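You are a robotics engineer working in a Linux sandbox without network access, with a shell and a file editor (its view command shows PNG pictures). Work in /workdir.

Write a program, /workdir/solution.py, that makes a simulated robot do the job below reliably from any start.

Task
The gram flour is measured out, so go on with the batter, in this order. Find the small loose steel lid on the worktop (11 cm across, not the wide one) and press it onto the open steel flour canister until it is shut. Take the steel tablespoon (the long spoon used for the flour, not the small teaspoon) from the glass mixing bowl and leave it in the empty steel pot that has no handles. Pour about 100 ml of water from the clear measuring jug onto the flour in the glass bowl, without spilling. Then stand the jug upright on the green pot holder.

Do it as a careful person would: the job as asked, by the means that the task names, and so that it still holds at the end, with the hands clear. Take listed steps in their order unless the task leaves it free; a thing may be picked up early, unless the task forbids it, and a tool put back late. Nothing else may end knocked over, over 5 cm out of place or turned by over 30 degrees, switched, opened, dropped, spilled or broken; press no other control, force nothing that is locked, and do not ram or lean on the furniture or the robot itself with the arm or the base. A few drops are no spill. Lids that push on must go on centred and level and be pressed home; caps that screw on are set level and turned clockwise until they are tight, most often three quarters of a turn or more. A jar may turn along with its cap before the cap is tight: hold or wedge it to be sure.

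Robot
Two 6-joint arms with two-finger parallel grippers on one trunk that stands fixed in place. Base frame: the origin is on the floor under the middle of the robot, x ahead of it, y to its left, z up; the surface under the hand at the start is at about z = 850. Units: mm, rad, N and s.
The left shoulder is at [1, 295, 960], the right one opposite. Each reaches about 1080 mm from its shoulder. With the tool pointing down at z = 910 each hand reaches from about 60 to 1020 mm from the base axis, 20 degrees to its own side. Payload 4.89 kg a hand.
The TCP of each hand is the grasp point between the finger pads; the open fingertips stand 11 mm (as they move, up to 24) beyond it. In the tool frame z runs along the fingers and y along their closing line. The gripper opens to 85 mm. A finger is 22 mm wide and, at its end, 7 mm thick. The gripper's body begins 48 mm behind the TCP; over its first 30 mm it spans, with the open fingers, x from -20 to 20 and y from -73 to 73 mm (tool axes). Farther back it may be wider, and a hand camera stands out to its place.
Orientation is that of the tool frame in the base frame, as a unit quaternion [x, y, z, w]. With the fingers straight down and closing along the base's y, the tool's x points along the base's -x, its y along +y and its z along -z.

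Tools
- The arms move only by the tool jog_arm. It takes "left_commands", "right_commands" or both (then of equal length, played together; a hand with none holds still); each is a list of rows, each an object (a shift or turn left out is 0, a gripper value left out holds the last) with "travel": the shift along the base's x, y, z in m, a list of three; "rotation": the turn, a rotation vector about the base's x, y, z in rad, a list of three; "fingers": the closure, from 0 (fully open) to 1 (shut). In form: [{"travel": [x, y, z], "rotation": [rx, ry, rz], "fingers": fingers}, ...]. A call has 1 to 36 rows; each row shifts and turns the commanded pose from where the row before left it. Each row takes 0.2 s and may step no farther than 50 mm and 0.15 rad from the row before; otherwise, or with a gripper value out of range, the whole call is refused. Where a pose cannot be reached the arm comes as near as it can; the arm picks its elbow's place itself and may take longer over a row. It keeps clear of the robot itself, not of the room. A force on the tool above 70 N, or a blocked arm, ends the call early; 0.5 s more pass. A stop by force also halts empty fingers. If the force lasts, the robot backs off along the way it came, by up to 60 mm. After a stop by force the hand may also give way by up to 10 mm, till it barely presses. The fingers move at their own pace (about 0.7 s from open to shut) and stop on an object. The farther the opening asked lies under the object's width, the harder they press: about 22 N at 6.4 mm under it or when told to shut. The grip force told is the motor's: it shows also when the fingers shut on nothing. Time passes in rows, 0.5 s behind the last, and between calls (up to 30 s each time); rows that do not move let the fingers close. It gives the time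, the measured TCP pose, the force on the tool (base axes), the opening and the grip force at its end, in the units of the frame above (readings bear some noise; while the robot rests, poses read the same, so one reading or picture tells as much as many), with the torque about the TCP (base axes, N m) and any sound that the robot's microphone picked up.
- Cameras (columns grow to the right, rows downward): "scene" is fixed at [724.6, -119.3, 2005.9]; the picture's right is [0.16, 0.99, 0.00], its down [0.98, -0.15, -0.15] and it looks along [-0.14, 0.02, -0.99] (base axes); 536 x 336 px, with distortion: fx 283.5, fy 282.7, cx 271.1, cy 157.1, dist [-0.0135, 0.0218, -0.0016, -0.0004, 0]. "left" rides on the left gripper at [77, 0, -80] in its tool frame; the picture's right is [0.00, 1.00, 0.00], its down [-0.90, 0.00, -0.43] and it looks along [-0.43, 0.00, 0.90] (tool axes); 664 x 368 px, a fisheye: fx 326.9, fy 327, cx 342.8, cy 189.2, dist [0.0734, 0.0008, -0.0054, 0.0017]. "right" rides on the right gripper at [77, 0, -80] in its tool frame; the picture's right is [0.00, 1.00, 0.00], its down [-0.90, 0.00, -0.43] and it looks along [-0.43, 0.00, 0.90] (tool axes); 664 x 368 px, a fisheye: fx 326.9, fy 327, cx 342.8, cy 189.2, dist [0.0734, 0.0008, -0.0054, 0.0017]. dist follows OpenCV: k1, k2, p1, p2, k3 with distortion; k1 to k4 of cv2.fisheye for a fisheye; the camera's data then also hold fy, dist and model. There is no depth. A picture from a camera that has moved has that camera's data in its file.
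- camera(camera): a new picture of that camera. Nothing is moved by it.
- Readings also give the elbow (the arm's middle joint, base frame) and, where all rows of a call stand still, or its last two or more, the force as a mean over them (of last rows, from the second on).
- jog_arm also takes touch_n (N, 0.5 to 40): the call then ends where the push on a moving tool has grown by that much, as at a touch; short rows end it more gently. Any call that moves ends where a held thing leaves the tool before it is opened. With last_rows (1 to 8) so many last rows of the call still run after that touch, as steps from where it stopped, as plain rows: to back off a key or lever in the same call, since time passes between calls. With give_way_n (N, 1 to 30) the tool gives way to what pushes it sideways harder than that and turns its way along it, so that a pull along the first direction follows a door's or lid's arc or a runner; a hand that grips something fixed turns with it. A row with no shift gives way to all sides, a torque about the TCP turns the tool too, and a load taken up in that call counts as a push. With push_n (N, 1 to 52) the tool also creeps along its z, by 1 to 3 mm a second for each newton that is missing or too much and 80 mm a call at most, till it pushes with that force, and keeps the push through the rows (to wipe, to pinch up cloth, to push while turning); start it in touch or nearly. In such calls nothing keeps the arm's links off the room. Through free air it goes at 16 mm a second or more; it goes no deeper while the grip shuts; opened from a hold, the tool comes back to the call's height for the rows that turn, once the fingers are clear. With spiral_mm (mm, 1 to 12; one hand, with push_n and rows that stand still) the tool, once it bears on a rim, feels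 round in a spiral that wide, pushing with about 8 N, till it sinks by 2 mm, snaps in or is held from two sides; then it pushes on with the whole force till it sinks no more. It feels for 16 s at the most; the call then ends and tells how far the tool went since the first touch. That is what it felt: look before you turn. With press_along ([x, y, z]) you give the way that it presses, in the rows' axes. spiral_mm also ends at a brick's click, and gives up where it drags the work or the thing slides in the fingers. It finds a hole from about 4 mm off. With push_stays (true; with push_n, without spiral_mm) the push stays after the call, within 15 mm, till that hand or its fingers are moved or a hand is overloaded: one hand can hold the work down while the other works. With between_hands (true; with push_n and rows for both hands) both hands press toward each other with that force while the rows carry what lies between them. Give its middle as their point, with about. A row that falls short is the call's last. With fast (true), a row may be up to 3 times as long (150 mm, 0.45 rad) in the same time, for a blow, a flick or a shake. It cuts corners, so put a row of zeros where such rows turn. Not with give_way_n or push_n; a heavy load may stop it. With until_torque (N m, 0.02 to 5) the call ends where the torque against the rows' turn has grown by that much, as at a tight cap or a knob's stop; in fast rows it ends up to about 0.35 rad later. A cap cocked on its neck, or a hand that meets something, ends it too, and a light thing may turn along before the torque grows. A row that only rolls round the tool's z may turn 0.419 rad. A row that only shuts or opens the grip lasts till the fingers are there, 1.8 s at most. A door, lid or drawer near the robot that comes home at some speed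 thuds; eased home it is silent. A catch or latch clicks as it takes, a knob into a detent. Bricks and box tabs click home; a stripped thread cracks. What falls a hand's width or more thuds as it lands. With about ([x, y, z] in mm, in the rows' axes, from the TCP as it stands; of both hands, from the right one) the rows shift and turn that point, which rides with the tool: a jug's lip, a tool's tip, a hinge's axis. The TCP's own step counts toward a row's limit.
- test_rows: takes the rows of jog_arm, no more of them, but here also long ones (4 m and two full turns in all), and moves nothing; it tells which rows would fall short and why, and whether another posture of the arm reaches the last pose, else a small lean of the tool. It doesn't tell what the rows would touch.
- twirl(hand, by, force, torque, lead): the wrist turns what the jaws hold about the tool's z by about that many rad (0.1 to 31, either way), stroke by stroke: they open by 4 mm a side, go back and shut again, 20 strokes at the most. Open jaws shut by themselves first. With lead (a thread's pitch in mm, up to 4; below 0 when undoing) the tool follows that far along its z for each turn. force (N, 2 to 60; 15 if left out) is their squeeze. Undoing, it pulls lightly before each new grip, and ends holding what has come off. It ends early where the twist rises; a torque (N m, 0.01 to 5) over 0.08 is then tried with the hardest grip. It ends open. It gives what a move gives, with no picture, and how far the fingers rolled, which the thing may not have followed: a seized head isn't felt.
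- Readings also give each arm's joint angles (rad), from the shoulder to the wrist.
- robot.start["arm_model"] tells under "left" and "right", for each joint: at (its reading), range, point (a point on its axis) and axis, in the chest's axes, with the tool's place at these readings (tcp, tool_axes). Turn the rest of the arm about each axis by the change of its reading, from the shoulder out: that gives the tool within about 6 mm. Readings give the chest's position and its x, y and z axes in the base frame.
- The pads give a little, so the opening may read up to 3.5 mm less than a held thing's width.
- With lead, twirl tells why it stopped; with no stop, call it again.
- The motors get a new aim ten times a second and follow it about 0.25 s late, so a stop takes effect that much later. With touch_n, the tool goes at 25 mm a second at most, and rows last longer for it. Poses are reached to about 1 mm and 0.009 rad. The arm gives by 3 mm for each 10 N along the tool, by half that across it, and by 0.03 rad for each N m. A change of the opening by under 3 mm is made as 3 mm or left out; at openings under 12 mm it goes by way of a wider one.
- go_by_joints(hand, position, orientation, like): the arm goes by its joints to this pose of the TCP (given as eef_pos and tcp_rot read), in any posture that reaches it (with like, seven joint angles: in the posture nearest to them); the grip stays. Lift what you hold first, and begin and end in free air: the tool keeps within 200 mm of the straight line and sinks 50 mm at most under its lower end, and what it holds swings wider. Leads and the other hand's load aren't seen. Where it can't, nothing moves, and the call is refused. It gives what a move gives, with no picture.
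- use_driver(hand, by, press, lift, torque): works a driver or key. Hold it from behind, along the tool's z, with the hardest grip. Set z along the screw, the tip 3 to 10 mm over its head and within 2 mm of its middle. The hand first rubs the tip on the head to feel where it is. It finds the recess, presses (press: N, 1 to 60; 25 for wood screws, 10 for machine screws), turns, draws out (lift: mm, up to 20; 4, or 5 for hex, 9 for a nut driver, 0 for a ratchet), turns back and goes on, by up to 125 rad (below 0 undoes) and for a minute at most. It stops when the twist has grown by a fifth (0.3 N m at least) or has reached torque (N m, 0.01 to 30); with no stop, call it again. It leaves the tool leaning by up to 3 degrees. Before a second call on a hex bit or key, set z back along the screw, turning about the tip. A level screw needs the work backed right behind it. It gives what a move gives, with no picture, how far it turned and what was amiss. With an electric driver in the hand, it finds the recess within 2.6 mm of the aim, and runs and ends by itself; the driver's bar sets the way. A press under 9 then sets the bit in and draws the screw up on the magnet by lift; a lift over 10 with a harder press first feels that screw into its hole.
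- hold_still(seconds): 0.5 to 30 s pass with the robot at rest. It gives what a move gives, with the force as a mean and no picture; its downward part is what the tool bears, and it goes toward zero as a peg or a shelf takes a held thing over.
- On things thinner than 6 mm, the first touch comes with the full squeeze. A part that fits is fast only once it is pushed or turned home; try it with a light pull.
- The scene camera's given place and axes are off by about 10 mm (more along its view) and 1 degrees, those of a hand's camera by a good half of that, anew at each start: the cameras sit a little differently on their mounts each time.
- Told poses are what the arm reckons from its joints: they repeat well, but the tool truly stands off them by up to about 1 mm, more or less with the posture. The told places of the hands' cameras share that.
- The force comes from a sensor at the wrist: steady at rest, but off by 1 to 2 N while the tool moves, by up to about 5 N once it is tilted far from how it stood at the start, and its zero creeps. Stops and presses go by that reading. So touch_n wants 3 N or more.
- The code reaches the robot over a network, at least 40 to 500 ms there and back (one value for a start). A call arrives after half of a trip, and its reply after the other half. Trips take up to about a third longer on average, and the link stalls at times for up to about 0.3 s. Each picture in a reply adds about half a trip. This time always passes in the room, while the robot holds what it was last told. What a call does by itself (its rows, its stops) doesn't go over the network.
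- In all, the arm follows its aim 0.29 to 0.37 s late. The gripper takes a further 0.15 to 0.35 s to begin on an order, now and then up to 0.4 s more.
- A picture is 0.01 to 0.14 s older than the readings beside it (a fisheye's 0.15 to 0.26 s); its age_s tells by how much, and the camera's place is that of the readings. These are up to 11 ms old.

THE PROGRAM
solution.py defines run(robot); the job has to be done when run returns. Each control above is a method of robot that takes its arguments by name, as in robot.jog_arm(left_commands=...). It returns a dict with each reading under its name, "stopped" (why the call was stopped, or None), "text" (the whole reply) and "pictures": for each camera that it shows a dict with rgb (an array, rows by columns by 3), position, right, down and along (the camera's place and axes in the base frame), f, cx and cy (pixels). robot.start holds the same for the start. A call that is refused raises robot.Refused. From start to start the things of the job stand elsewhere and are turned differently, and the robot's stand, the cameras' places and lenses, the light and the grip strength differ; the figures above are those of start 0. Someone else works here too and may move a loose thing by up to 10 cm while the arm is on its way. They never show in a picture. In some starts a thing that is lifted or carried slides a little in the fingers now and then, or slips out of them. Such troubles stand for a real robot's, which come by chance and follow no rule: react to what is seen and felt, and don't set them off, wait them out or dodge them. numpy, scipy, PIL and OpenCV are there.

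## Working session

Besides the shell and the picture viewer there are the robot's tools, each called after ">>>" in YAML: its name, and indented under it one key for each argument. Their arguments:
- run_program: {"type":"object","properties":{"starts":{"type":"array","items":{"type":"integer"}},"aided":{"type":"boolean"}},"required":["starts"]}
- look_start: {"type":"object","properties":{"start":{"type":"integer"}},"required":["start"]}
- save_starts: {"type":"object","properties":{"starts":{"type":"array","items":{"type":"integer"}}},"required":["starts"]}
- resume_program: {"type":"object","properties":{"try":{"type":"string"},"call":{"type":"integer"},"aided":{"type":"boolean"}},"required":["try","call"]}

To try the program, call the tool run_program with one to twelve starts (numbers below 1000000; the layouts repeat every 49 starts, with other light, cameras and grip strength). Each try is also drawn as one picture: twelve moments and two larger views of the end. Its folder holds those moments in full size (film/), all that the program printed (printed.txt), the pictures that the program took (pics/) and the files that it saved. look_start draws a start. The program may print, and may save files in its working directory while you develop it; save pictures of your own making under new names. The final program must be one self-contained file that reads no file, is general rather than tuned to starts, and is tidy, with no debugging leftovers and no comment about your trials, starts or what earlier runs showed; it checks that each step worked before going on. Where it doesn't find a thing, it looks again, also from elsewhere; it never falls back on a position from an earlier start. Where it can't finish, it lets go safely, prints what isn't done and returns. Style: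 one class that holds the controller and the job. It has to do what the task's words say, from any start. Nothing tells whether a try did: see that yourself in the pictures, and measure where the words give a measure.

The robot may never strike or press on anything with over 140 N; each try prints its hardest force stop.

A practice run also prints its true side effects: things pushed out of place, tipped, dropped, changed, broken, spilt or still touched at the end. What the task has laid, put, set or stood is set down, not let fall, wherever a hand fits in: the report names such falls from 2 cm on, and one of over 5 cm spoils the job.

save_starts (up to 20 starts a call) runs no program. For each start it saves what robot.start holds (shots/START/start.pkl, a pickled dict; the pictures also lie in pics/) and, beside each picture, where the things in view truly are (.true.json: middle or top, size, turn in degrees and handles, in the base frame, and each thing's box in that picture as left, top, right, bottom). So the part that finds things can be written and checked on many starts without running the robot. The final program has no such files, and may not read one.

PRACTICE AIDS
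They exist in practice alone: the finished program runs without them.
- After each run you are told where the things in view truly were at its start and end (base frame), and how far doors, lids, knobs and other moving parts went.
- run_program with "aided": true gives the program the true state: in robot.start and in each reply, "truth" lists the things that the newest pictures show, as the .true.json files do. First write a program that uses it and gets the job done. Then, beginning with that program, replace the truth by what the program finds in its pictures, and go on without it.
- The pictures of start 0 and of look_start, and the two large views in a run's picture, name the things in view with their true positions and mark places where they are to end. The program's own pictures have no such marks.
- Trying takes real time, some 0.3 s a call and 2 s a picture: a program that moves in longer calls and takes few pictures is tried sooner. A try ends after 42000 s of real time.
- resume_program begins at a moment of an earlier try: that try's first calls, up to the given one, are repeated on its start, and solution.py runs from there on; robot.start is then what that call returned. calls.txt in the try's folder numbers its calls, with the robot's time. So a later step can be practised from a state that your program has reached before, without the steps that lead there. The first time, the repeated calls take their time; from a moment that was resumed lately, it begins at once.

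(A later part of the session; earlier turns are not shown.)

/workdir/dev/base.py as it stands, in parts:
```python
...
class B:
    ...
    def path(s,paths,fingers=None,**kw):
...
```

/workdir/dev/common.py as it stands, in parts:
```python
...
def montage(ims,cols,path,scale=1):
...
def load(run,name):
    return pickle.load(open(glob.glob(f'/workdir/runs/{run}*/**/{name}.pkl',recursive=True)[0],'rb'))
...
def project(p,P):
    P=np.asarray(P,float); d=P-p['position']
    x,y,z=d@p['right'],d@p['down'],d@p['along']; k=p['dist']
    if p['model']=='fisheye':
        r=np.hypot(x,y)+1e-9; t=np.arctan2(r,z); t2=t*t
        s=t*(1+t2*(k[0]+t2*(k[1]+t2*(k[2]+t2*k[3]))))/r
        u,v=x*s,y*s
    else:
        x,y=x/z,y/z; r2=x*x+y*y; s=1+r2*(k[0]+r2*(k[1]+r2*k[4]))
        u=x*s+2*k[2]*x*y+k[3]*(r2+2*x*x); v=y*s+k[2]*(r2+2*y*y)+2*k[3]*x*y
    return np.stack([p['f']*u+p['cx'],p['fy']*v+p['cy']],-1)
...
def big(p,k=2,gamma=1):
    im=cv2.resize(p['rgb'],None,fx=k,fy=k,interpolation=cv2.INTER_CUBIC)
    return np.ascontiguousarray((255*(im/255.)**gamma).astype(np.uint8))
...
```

View /workdir/viz/a.png

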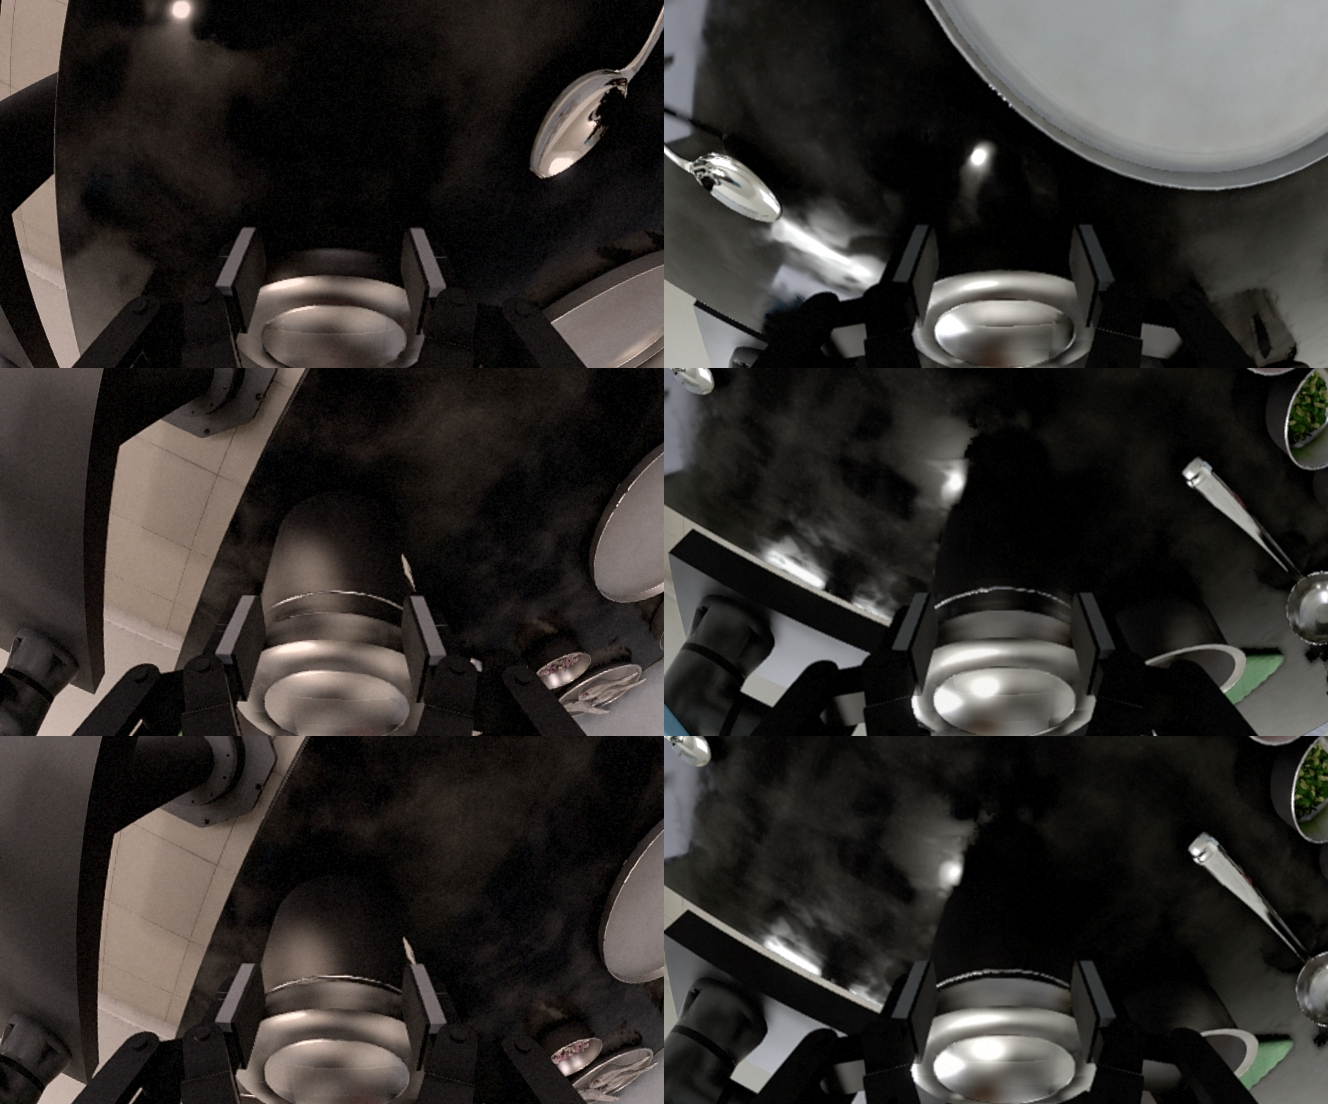

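```bash
cd /workdir; cat > /tmp/v.py <<'E'
import sys; sys.path.insert(0,'dev')
from common import *
L=[('004','r%d'%i) for i in range(7)]+[('005','r%d'%i) for i in (0,1,2,4)]
ims=[]
for r,n in L:
    p=load(r,n)['pic']; im=big(p,1,0.8); cv2.putText(im,r+n+str(p['position'].round()),(5,20),0,0.6,(0,255,0),1); ims.append(im)
montage(ims,3,'viz/a.png',0.75)
E
python3 /tmp/v.py
```

```text
(no output)
```

View /workdir/viz/a.png

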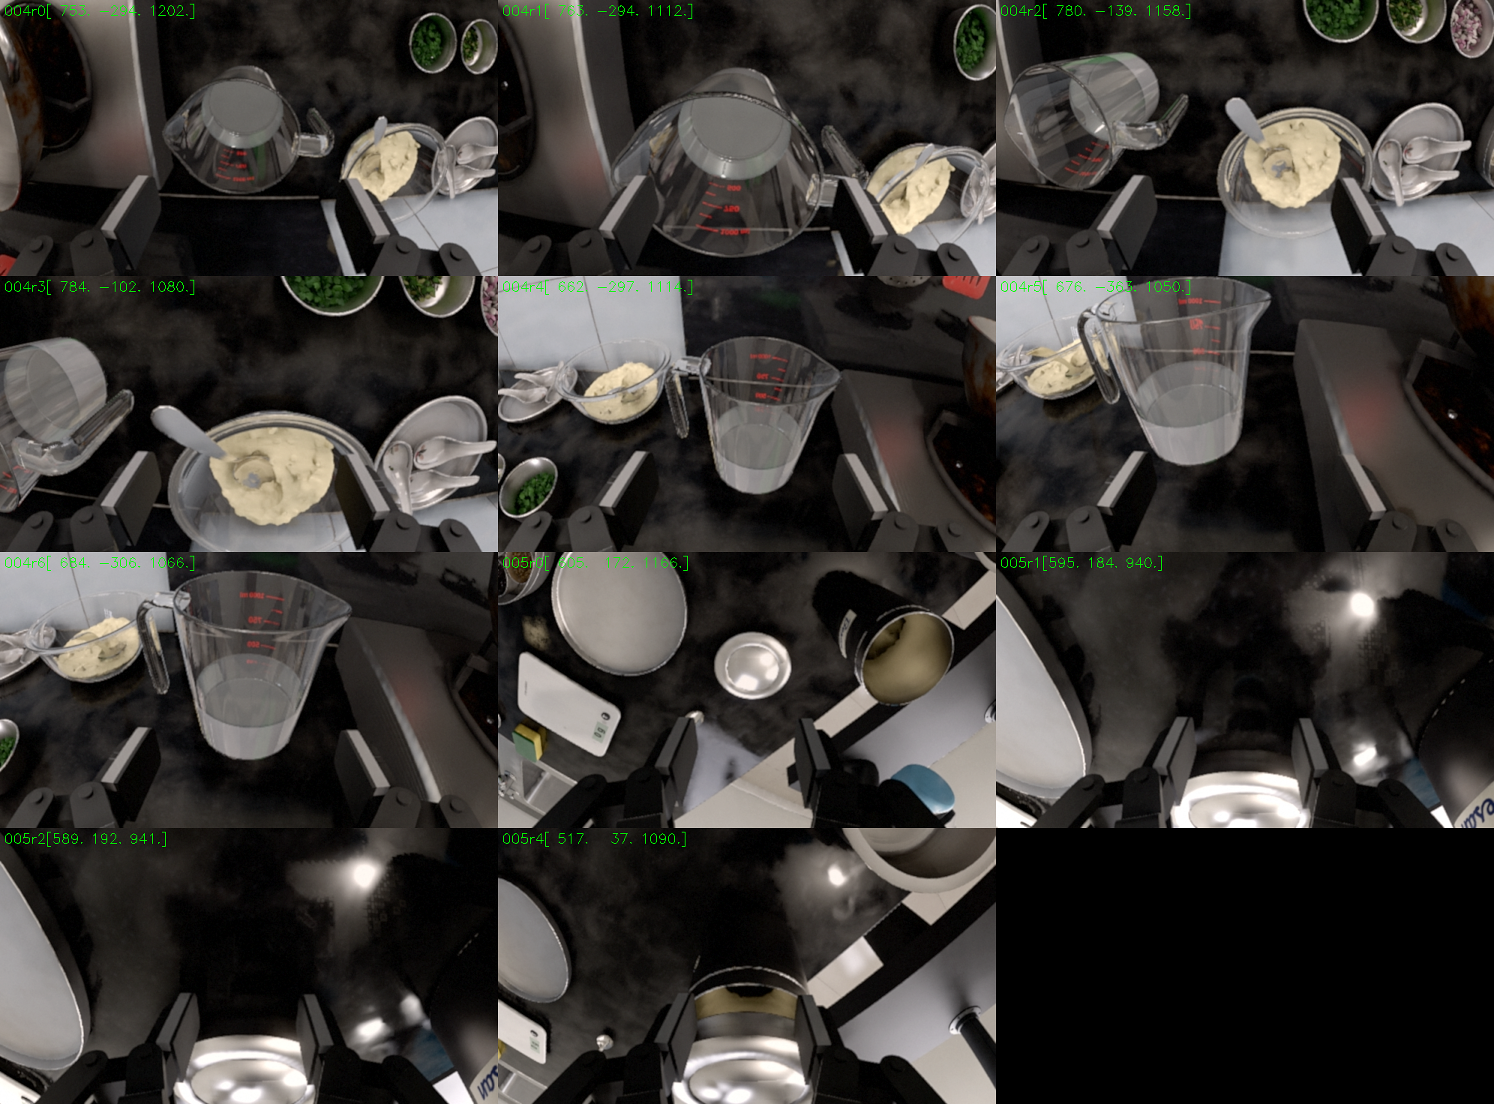

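```bash
cd /workdir; ls; ls dev runs
```

```text
dev
pics
runs
shots
solution.py
start0
viz
dev:
base.py
common.py
e1.py
e2.py
e3.py
e4.py
e5.py
e6.py
e7.py
e8.py
e9.py
kin.py
o1.py
psi.py
reach.py
reach2.py
tab.py

runs:
004_start3
005_start3
006_start3
007_start3
008_start3
009_start3
010_start10
011_start3
012_start3
013_start3
014_start10
014_start3
015_start10
015_start3
016_start10
016_start3
017_start10
017_start3
017_start4
018_start10
018_start13
018_start3
```

```bash
cd /workdir; cat dev/base.py; cat dev/e9.py
```

```text
import numpy as np, cv2, pickle, time
from scipy.spatial.transform import Rotation as Rot
np.set_printoptions(precision=2, suppress=True, linewidth=160)
Z=np.array([0,0,1.])
def hd(a): return np.array([np.cos(np.radians(a)),np.sin(np.radians(a)),0])
def unit(v):
    v=np.asarray(v,float); return v/np.linalg.norm(v)
def frame(z,x):
    z=unit(z); x=np.asarray(x,float); x=unit(x-z*(x@z)); return np.column_stack([x,np.cross(z,x),z])
def rot(v): return Rot.from_rotvec(v).as_matrix()
def rv(R): return Rot.from_matrix(R).as_rotvec()
CAMP=np.array([77,0,-80.]); CAMA=unit([-0.43,0,0.9])
class B:
    def __init__(s,robot):
        s.r=robot; s.last=dict(robot.start); s.truth={}; s.took(robot.start)
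        s.cmd={h:s.pose(h) for h in ('left','right')}
    def took(s,o):
        s.last.update(o); t=o.get('truth') or []
        for t in (t['things'] if isinstance(t,dict) else t): s.truth[t['name']]=t
        if o.get('stopped') and 'as much as' not in o['stopped'] and 'left the' not in o['stopped']: print('STOP',o['stopped'])
        x=[l for l in o['text'].split('\n') if not l.startswith(('left','right','chest','time','stopped','taken','truth')) and l]
        if x: print('TEXT',x)
        return o
    def pose(s,h): return np.array(s.last[h+'_eef_pos'],float),Rot.from_quat(s.last[h+'_tcp_rot']).as_matrix()
    def F(s,h): return np.array(s.last[h+'_force'],float)
    def M(s,h): return np.array(s.last[h+'_wrist_torque'],float)
    def path(s,paths,fingers=None,**kw):
        n=len(next(iter(paths.values())))
        for i in range(0,n,36):
            rows={}; first=dict(s.cmd)
            for h,L in paths.items():
                p0,R0=s.cmd[h]; rows[h]=[]
                for p,R in L[i:i+36]:
                    rows[h].append(dict(travel=((p-p0)/1000).tolist(),rotation=rv(R@R0.T).tolist())); p0,R0=p,R
                s.cmd[h]=(p0,R0)
                if i==0 and fingers and h in fingers: rows[h][0]['fingers']=fingers[h]
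            o=s.took(s.r.jog_arm(**{h+'_commands':rows[h] for h in rows},**kw))
            if o['stopped']:
                for h in paths:
                    if "row's line" in o['stopped']:
                        a=first[h][0]; d=unit(s.cmd[h][0]-a); s.cmd[h]=(a+d*((s.pose(h)[0]-a)@d),s.cmd[h][1])
                    else: s.cmd[h]=s.pose(h)
                break
        for h in paths:
            e=np.linalg.norm(s.pose(h)[0]-s.cmd[h][0])
            if e>4+0.6*np.linalg.norm(s.F(h)): print('short',h,round(e,1),s.last[h+'_joint angles']); s.cmd[h]=s.pose(h)
        return o
    def move(s,goals,step=35,turn=0.12,still=0,ease=False,**kw):
        n=1; P={}
        for h,(p,R) in goals.items():
            p0,R0=s.cmd[h]; p=p0 if p is None else np.asarray(p,float); R=R0 if R is None else R
            P[h]=(p0,R0,p,rv(R@R0.T))
            n=max(n,np.linalg.norm(p-p0)/step,np.linalg.norm(P[h][3])/turn)
        n=int(np.ceil(n*(1.6 if ease else 1))); u=np.arange(1,n+1)/n
        if ease: u=(1-np.cos(np.pi*u))/2
        u=np.r_[u,np.ones(still)]
        return s.path({h:[(p0+(p-p0)*k,rot(w*k)@R0) for k in u] for h,(p0,R0,p,w) in P.items()},**kw)
    def shift(s,d,**kw): return s.move({h:(s.cmd[h][0]+v,None) for h,v in d.items()},**kw)
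    def grip(s,f,n=3): return s.path({h:[s.cmd[h]]*n for h in f},fingers=f)
    def still(s,t=0.6): return s.took(s.r.hold_still(seconds=t))
    def campose(s,eye,target,xh):
        a=unit(np.asarray(target,float)-eye); xh=np.asarray(xh,float)
        up=unit(xh-a*(xh@a))
        Cw=np.column_stack([up,np.cross(a,up),a]); ut=np.array([CAMA[2],0,-CAMA[0]]); Ct=np.column_stack([ut,np.cross(CAMA,ut),CAMA])
        R=Cw@Ct.T
        return np.asarray(eye,float)-R@CAMP,R
    def shot(s,c,name=None):
        o=s.took(s.r.camera(camera=c)); p=o['pictures'][c]
        if name: pickle.dump(dict(pic=p,truth=s.truth,read={k:v for k,v in s.last.items() if k not in('pictures','truth','arm_model')}),open(name+'.pkl','wb'))
        return p
    def T(s,n): return np.array(s.truth[n]['centre'],float)
    def show(s,h,tag=''):
        L=s.last
        print(tag,h,'t',L['time_s'],'p',L[h+'_eef_pos'],'F',L[h+'_force'],'T',L[h+'_wrist_torque'],'w',L[h+'_gripper_width'],'g',L[h+'_grip_force'])
def run(robot):
    b=B(robot); LID,CAN='gram flour canister lid','gram flour canister'
    def lidt():
        b.shot('left'); t=b.truth[LID]; c=b.truth[CAN]; d=b.T(LID)-b.T(CAN); return '[a%.0f t%.0f z%d t%d|c%d]'%(d@A,d@Tn,t['centre'][2]-9,t['tilt'],c['tilt'])
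    b.move({'left':(np.array([420,330,1280.]),None),'right':(np.array([420,-150,1280.]),None)}); b.shot('left'); b.shot('scene')
    v=b.T(CAN)-b.T(LID); rng=np.random.default_rng(int(abs(v[0]*7+v[1])))
    psi=-145 if np.degrees(np.arctan2(v[1],v[0]))>-90 else -60
    O={'right':hd(psi),'left':hd(psi+180)}; A=O['right']; Tn=hd(psi+90); be=np.radians(10)
    R={h:frame(-Z*np.cos(be)-O[h]*np.sin(be),O[h]) for h in O}
    H={'left':20.0*np.cos(be)+1.9+1.8,'right':24.2*np.cos(be)+1.9+1.8}
    Fz=lambda:(b.F('left')+b.F('right'))[2]
    b.grip({'left':0.33,'right':1})
    home=b.T(LID)*[1,1,0]
    b.move({h:(home+O[h]*90+Z*1100,R[h]) for h in O})
    D={'left':60.2,'right':71}
    def hands(c,t,h):
        Q=rot(-Tn*np.radians(t)); return c+Q@rel[h],Q@R[h]
    def play(L):
        o=b.path({h:[(lambda p,R:(p+bias[h],R))(*hands(c,t,h)) for c,t in L] for h in O}); now[:]=L[-1]
        if o['stopped']: now[0]=b.pose('left')[0]-hands(0*now[0],now[1],'left')[0]
        return o['stopped']
    def carry(c,t,step=1,still=0):
        for _ in range(3):
            n=int(max(1,np.ceil(np.linalg.norm(c-now[0])/step),abs(t-now[1])*1.2/step)); u=np.r_[np.arange(1,n+1)/n,np.ones(still)]
            if not play([(now[0]+(c-now[0])*k,now[1]+(t-now[1])*k) for k in u]): return
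    def trim():
        e={h:hands(*now,h)[0]-b.pose(h)[0] for h in O}
        for h in O: bias[h]+=e[h]-A*((e[h]-e['left'])@A)
        carry(*now,still=3)
    def sync(g,**kw):
        b.move(g,still=1,**kw)
        for h in g: b.cmd[h]=b.pose(h)
        b.move(g,still=1)
    for k,mode in enumerate(MODES):
        vv=mode=='VV'; D={'left':60.5,'right':60.5 if vv else 70.5}; H['right']=H['left'] if vv else 24.2*np.cos(be)+3.7
        b.grip({'right':0.33 if vv else 1})
        b.shot('left'); c=b.T(LID)*[1,1,0]
        sync({h:(c+O[h]*(D[h]+(8 if h=='left' else 14))+Z*(862+H[h]),R[h]) for h in O})
        b.move({h:(c+O[h]*(D[h]+(8 if h=='left' else 14))+Z*(850+H[h]),R[h]) for h in O},step=4)
        b.shift({'left':A*14},step=3,still=2); b.shot('left','flat%d'%k); S0=b.F('left')@O['left']
        now=[b.pose('left')[0]*[1,1,0]+A*60.5+Z*850,0.]
        rel={h:O[h]*D[h]+Z*H[h] for h in O}; bias={h:np.zeros(3) for h in O}
        b.move({'right':(now[0]+rel['right']+A*1.5,None)},step=2,still=1)
        for h in O: bias[h]=b.cmd[h][0]-now[0]-rel[h]
        def squeeze(f):
            for _ in range(4):
                e=f-(b.F('left')@O['left']-S0)
                if abs(e)<1.5: break
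                for h in O: bias[h]-=O[h]*np.clip(e/4,-1.5,1.5)
                carry(*now,still=2)
        squeeze(6); carry(now[0]+Z*8,0,2,1); squeeze(12); trim()
        sep=(b.pose('right')[0]-b.pose('left')[0])@A
        carry(now[0]+Z*132,0,15)
        da,dt=rng.normal(0,1.0,2); b.shot('left')
        goal=b.T(CAN)*[1,1,0]+Z*975+A*da+Tn*dt; log=[]
        def rep(tag): log.append('%s F%.0f'%(tag,Fz()-F0)+lidt()); b.shot('left','%s%d'%(tag,k))
        beta=4.5; lift=52*np.tan(np.radians(beta))
        carry(goal-A*4+Z*15,0,15); carry(goal-A*4+Z*8,beta,2,3); trim(); F0=Fz(); rep('up')
        carry(goal-A*4,beta,1); carry(goal+A*2.5,beta,0.8,3); rep('pull')
        u=np.arange(1,21)/20
        play([(goal+A*(2.5+1.0*x)-Z*(lift+1.0)*min(1,x*1.0)+Tn*1.5*np.sin(x*4*np.pi),beta*max(0,1-1.2*x)) for x in np.r_[u,1,1,1]])
        carry(goal+A*3.0-Z*9,0,1,3); rep('down')
        print(mode,'%.1f %.1f sep%.1f sq%.0f'%(da,dt,sep,b.F('left')@O['left']-S0),*log,'OK' if 970<b.T(LID)[2]<=977 else 'FAIL')
        carry(now[0]+Z*25,0,4); carry(home-A*6+Z*1000,0,18); carry(home-A*6+Z*858,0,18); carry(home-A*6+Z*850.5,0,2)
        g={h:(b.pose(h)[0]+O[h]*8,R[h]) for h in O}
        if b.move(g,step=3)['stopped']: b.move(g,step=3)
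        b.shift({h:Z*12 for h in O})
MODES=['VC','VV']*4
```

```bash
cd /workdir; cat dev/e5.py; cat dev/kin.py; cat dev/psi.py; cat dev/common.py
```

```text
def run(robot):
    b=B(robot); h='right'
    def jug(tag=''):
        b.shot('scene'); t=b.truth['measuring jug']; print('   ',tag,t['centre'],'yaw',t['yaw'],'tilt',t['tilt'],t['foot_top_z'])
        u=-hd(t['yaw']); return np.array(t['centre'])*[1,1,0]+u*13+Z*850,u,np.cross(Z,u)
    def weigh(tag,t=1.5):
        b.still(t); b.show(h,tag)
    b.move({'left':(np.array([400,350,1200.]),None)})
    c,u,w=jug()
    bowl=b.T('glass mixing bowl')*[1,1,0]; d=hd(-100); wd=np.cross(Z,d); JD=np.column_stack([d,wd,Z])
    # stage 1
    n=-w; t=np.cross(Z,n); back=unit(Z+0.09*n); p=c+n*56+Z*120; R=frame(-back,t)
    b.move({h:(p+Z*120,R)},fingers={h:0.55}); b.move({h:(p+back*60,R)}); b.move({h:(p,R)},step=8,touch_n=5)
    b.grip({h:1}); b.move({h:(p+Z*15,R)},step=4,ease=True)
    c2=bowl+[-150,-190,850]; Q=JD@np.column_stack([u,w,Z]).T
    b.move({h:(c2+Q@(p-c)+Z*15,Q@R)},step=8,ease=True)
    b.shift({h:-Z*20},step=2,touch_n=4); b.grip({h:0.55}); b.shift({h:Q@back*80},step=10)
    c,u,w=jug()
    for k,(e,xh) in enumerate((((-60,0,330),(-1,0,0)),((-150,20,250),(-1,0,0)),((0,-100,300),(0,-1,0)))):
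        b.move({h:b.campose(c+e,c+Z*60,xh)},still=2); b.shot(h,'before%d'%k)
    al,ph=np.radians([153,28]); n=np.array([np.cos(al),-np.sin(al),0]); t=np.cross(Z,n); up=unit(Z+0.09*n); bj=up*np.cos(ph)+t*np.sin(ph)
    pj=n*56+Z*124; Rj=frame(-bj,t); J=np.column_stack([u,w,Z]); p=c+J@pj; R=J@Rj; back=J@bj
    b.move({h:(p+back*70,R)},fingers={h:0.65}); weigh('empty'); b.move({h:(p,R)},step=6,touch_n=5); weigh('in')
    b.grip({h:1}); weigh('gripped'); jug('gripped'); b.shot(h,'gripped')
    b.move({h:(p+Z*20,R)},step=4,ease=True); weigh('lifted'); jug('lifted'); b.shot(h,'lifted')
    b.move({h:(p+Z*110,R)},step=8,ease=True)
    def pose(th):
        Q=rot(wd*np.radians(th))@JD; lip=bowl-d*22+[-15,0,0]+Z*np.interp(th,[0,30,48,60,70],[1105,1060,1012,992,977])
        return lip+Q@(pj-[73.5,0,145]),Q@Rj
    o=np.array([-60,0,0.])
    b.move({h:(pose(30)[0]+o+Z*20,pose(30)[1])},step=12,turn=0.05,ease=True); weigh('over'); b.shot(h,'over30'); jug()
    b.move({h:pose(44)},step=8,turn=0.04,ease=True); prev=44
    for top in (46,48,50,52,54,56,58,60,62,64):
        b.path({h:[pose(t) for t in np.linspace(prev,top,5)[1:]]}); prev=top; weigh('tilt%d'%top,2); weigh('    ',2); b.shot(h,'tilt%d'%top)
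        if top%6==4: jug()
    b.move({h:pose(44)},step=8,turn=0.06,ease=True); weigh('back44')
    b.move({h:(pose(30)[0]+o+Z*20,pose(30)[1])},step=12,turn=0.05,ease=True); jug('back')
    b.move({h:(p+Z*110,R)},step=12,turn=0.05,ease=True); b.move({h:(p+Z*20,R)},step=8,ease=True); weigh('lifted'); jug('back'); b.shot(h,'lifted2')
    b.shift({h:-Z*25},step=2,touch_n=4); b.grip({h:0.65}); b.shift({h:back*80},step=10)
    c,u,w=jug()
    for k,(e,xh) in enumerate((((-60,0,330),(-1,0,0)),((-150,20,250),(-1,0,0)),((0,-100,300),(0,-1,0)))):
        b.move({h:b.campose(c+e,c+Z*60,xh)},still=2); b.shot(h,'after%d'%k)
    b.move({h:b.campose(bowl+[-120,-20,1150],bowl+Z*880,(-1,0,0))},still=2); b.shot(h,'bowl')
import numpy as np
Z=np.array([0,0,1.]); S=np.diag([1,-1,1.])
def ik(hand,p,R):
    if hand=='left':
        k=ik('right',S@p,S@R@S)
        for n in ('elbow','w1','w2','l','n','e'): k[n]=S@k[n]
        return k
    base=np.array([60,-420,960.]); z=R[:,2]; W=p-241.8*z; d=W-base
    r=max(np.hypot(d[0],d[1]),140)
    az=np.arctan2(d[1],d[0])-np.arcsin(133.6/r)
    e=np.array([np.cos(az),np.sin(az),0]); n=np.array([-e[1],e[0],0])
    l=np.cross(z,n); sn=np.linalg.norm(l); l=l/max(sn,1e-9)
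    W1=W-99.8*l-133.6*n
    a,h=(W1-base)@e,W1[2]-960; D=np.hypot(a,h)
    c=np.clip((425**2+D*D-392.2**2)/(2*425*D),-1,1); up=np.arctan2(h,a)+np.arccos(c)
    E=base+425*(np.cos(up)*e+np.sin(up)*Z); f=W1-E
    q2=np.pi/2-up; q4=np.arctan2(f@e,f[2])-q2; q5=q2+q4+np.pi/2-(np.arctan2(-l[2],l@e)+np.pi/2)
    q7=np.arctan2(l@R[:,1],-l@R[:,0])
    return dict(elbow=E,w1=W1,w2=W,D=D,sn=sn,l=l,n=n,e=e,q=np.array([az,q2,q4,q5,np.arccos(z@n),q7]))
if __name__=='__main__':
    from common import *
    for run,n in (('012','tilt50'),('012','gripped'),('012','bowl'),('011','tilt52'),('011','rim')):
        r=load(run,n)['read']
        for h in ('right','left'):
            print(ik(h,np.array(r[h+'_eef_pos']),Rot.from_quat(r[h+'_tcp_rot']).as_matrix())['q'],r[h+'_joint angles'])
from common import *
from kin import *
def hd(a): return np.array([np.cos(np.radians(a)),np.sin(np.radians(a)),0])
def frame(z,x):
    z=z/np.linalg.norm(z); x=x-z*(x@z); x/=np.linalg.norm(x); return np.column_stack([x,np.cross(z,x),z])
def balls(half): return np.array([(0,s*half,z,r) for s in(-1,1) for z,r in((-45,20),(-70,20))]+[(0,s*(half-18),0,14) for s in (-1,1)]+[(0,0,-100,43),(77,0,-88,30),(45,0,-100,28)])
be=np.radians(10)
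for s in range(49):
    T=truth(s)
    if 'gram flour canister' not in T: print(s,'none'); continue
    lid=(np.array(T['glass mixing bowl']['centre'])+[490-952,391,0])*[1,1,0]; can=np.array(T['gram flour canister']['centre'])*[1,1,0]; out=[]
    for psi in range(-170,10,5):
        cl=1e9; D=0; q7=0; Dm=1e9
        for h,O,d,half in (('left',hd(psi+180),62,50),('right',hd(psi),71,32)):
            R=frame(-Z*np.cos(be)-O*np.sin(be),O)
            for e in (0,12):
                B=balls(half); P=lid+O*(d+e)+Z*875+B[:,:3]@R.T
                cl=min(cl,(np.hypot(*(P-can)[:,:2].T)-52-B[:,3]).min())
            ks=[ik(h,c+O*d+Z*z,R) for c,z in((lid,875),(lid,1020),(can,1020))]
            D=max(D,*[k['D'] for k in ks]); Dm=min(Dm,*[k['D'] for k in ks]); q=[k['q'][5] for k in ks]; q7=max(q7,*np.abs(q),np.ptp(q))
        out.append((min(cl,30,800-D,(2.95-q7)*100)-abs(psi+70)*0.05,psi,cl,D,q7,Dm))
    b=max(out); v=can-lid
    print(s,lid[:2],'can %d %d'%(np.hypot(*v[:2]),np.degrees(np.arctan2(v[1],v[0]))),'psi %d cl %d D %d q7 %.2f Dmin %d'%b[1:])
import json,glob,pickle,numpy as np,cv2
def truth(s):
    T={}
    for c in ['scene','left','right']:
        for t in json.load(open(f'/workdir/shots/{s}/pics/000_{c}.true.json'))['things']: T[t['name']]=t
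    return T
def start(s): return pickle.load(open(f'/workdir/shots/{s}/start.pkl','rb'))
def montage(ims,cols,path,scale=1):
    h=max(i.shape[0] for i in ims); w=max(i.shape[1] for i in ims)
    rows=(len(ims)+cols-1)//cols
    M=np.zeros((rows*h,cols*w,3),np.uint8)
    for k,i in enumerate(ims):
        if i.ndim==2: i=np.dstack([i]*3)
        M[k//cols*h:k//cols*h+i.shape[0],k%cols*w:k%cols*w+i.shape[1]]=i
    if scale!=1: M=cv2.resize(M,None,fx=scale,fy=scale,interpolation=cv2.INTER_CUBIC)
    cv2.imwrite(path,M[...,::-1])
def load(run,name):
    return pickle.load(open(glob.glob(f'/workdir/runs/{run}*/**/{name}.pkl',recursive=True)[0],'rb'))
from scipy.spatial.transform import Rotation as Rot
np.set_printoptions(precision=2, suppress=True, linewidth=160)
def project(p,P):
    P=np.asarray(P,float); d=P-p['position']
    x,y,z=d@p['right'],d@p['down'],d@p['along']; k=p['dist']
    if p['model']=='fisheye':
        r=np.hypot(x,y)+1e-9; t=np.arctan2(r,z); t2=t*t
        s=t*(1+t2*(k[0]+t2*(k[1]+t2*(k[2]+t2*k[3]))))/r
        u,v=x*s,y*s
    else:
        x,y=x/z,y/z; r2=x*x+y*y; s=1+r2*(k[0]+r2*(k[1]+r2*k[4]))
        u=x*s+2*k[2]*x*y+k[3]*(r2+2*x*x); v=y*s+k[2]*(r2+2*y*y)+2*k[3]*x*y
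    return np.stack([p['f']*u+p['cx'],p['fy']*v+p['cy']],-1)
def ray(p,uv):
    uv=np.asarray(uv,float).reshape(-1,1,2); K=np.array([[p['f'],0,p['cx']],[0,p['fy'],p['cy']],[0,0,1]])
    if p['model']=='fisheye': n=cv2.fisheye.undistortPoints(uv,K,np.array(p['dist'],float))
    else: n=cv2.undistortPoints(uv,K,np.array(p['dist'],float))
    n=n.reshape(-1,2); d=n[:,:1]*p['right']+n[:,1:]*p['down']+p['along']
    return d/np.linalg.norm(d,axis=1,keepdims=True)
def onplane(p,uv,z):
    d=ray(p,uv); return p['position']+d*((z-p['position'][2])/d[:,2:])
def tri(obs):
    A=np.zeros((3,3)); b=np.zeros(3)
    for p,uv in obs:
        d=ray(p,uv)[0]; M=np.eye(3)-np.outer(d,d); A+=M; b+=M@p['position']
    return np.linalg.solve(A,b)
def ortho(p,c,half,z,res=0.5):
    g=np.arange(-half,half,res)+res/2
    X,Y=np.meshgrid(c[0]+g,c[1]+g,indexing='ij')
    uv=project(p,np.stack([X,Y,np.full_like(X,z)],-1)).astype(np.float32)
    return cv2.remap(p['rgb'],uv[...,0],uv[...,1],cv2.INTER_CUBIC)
def circle(c,r,z,n=72):
    a=np.linspace(0,2*np.pi,n); return np.stack([c[0]+r*np.cos(a),c[1]+r*np.sin(a),np.full(n,z)],-1)
def big(p,k=2,gamma=1):
    im=cv2.resize(p['rgb'],None,fx=k,fy=k,interpolation=cv2.INTER_CUBIC)
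    return np.ascontiguousarray((255*(im/255.)**gamma).astype(np.uint8))
def dots(im,p,P,k=2,col=(0,255,0)):
    for u,v in project(p,np.reshape(P,(-1,3))): cv2.circle(im,(int(((u+.5)*k-.5)*16),int(((v+.5)*k-.5)*16)),14,col,-1,cv2.LINE_AA,4)
```

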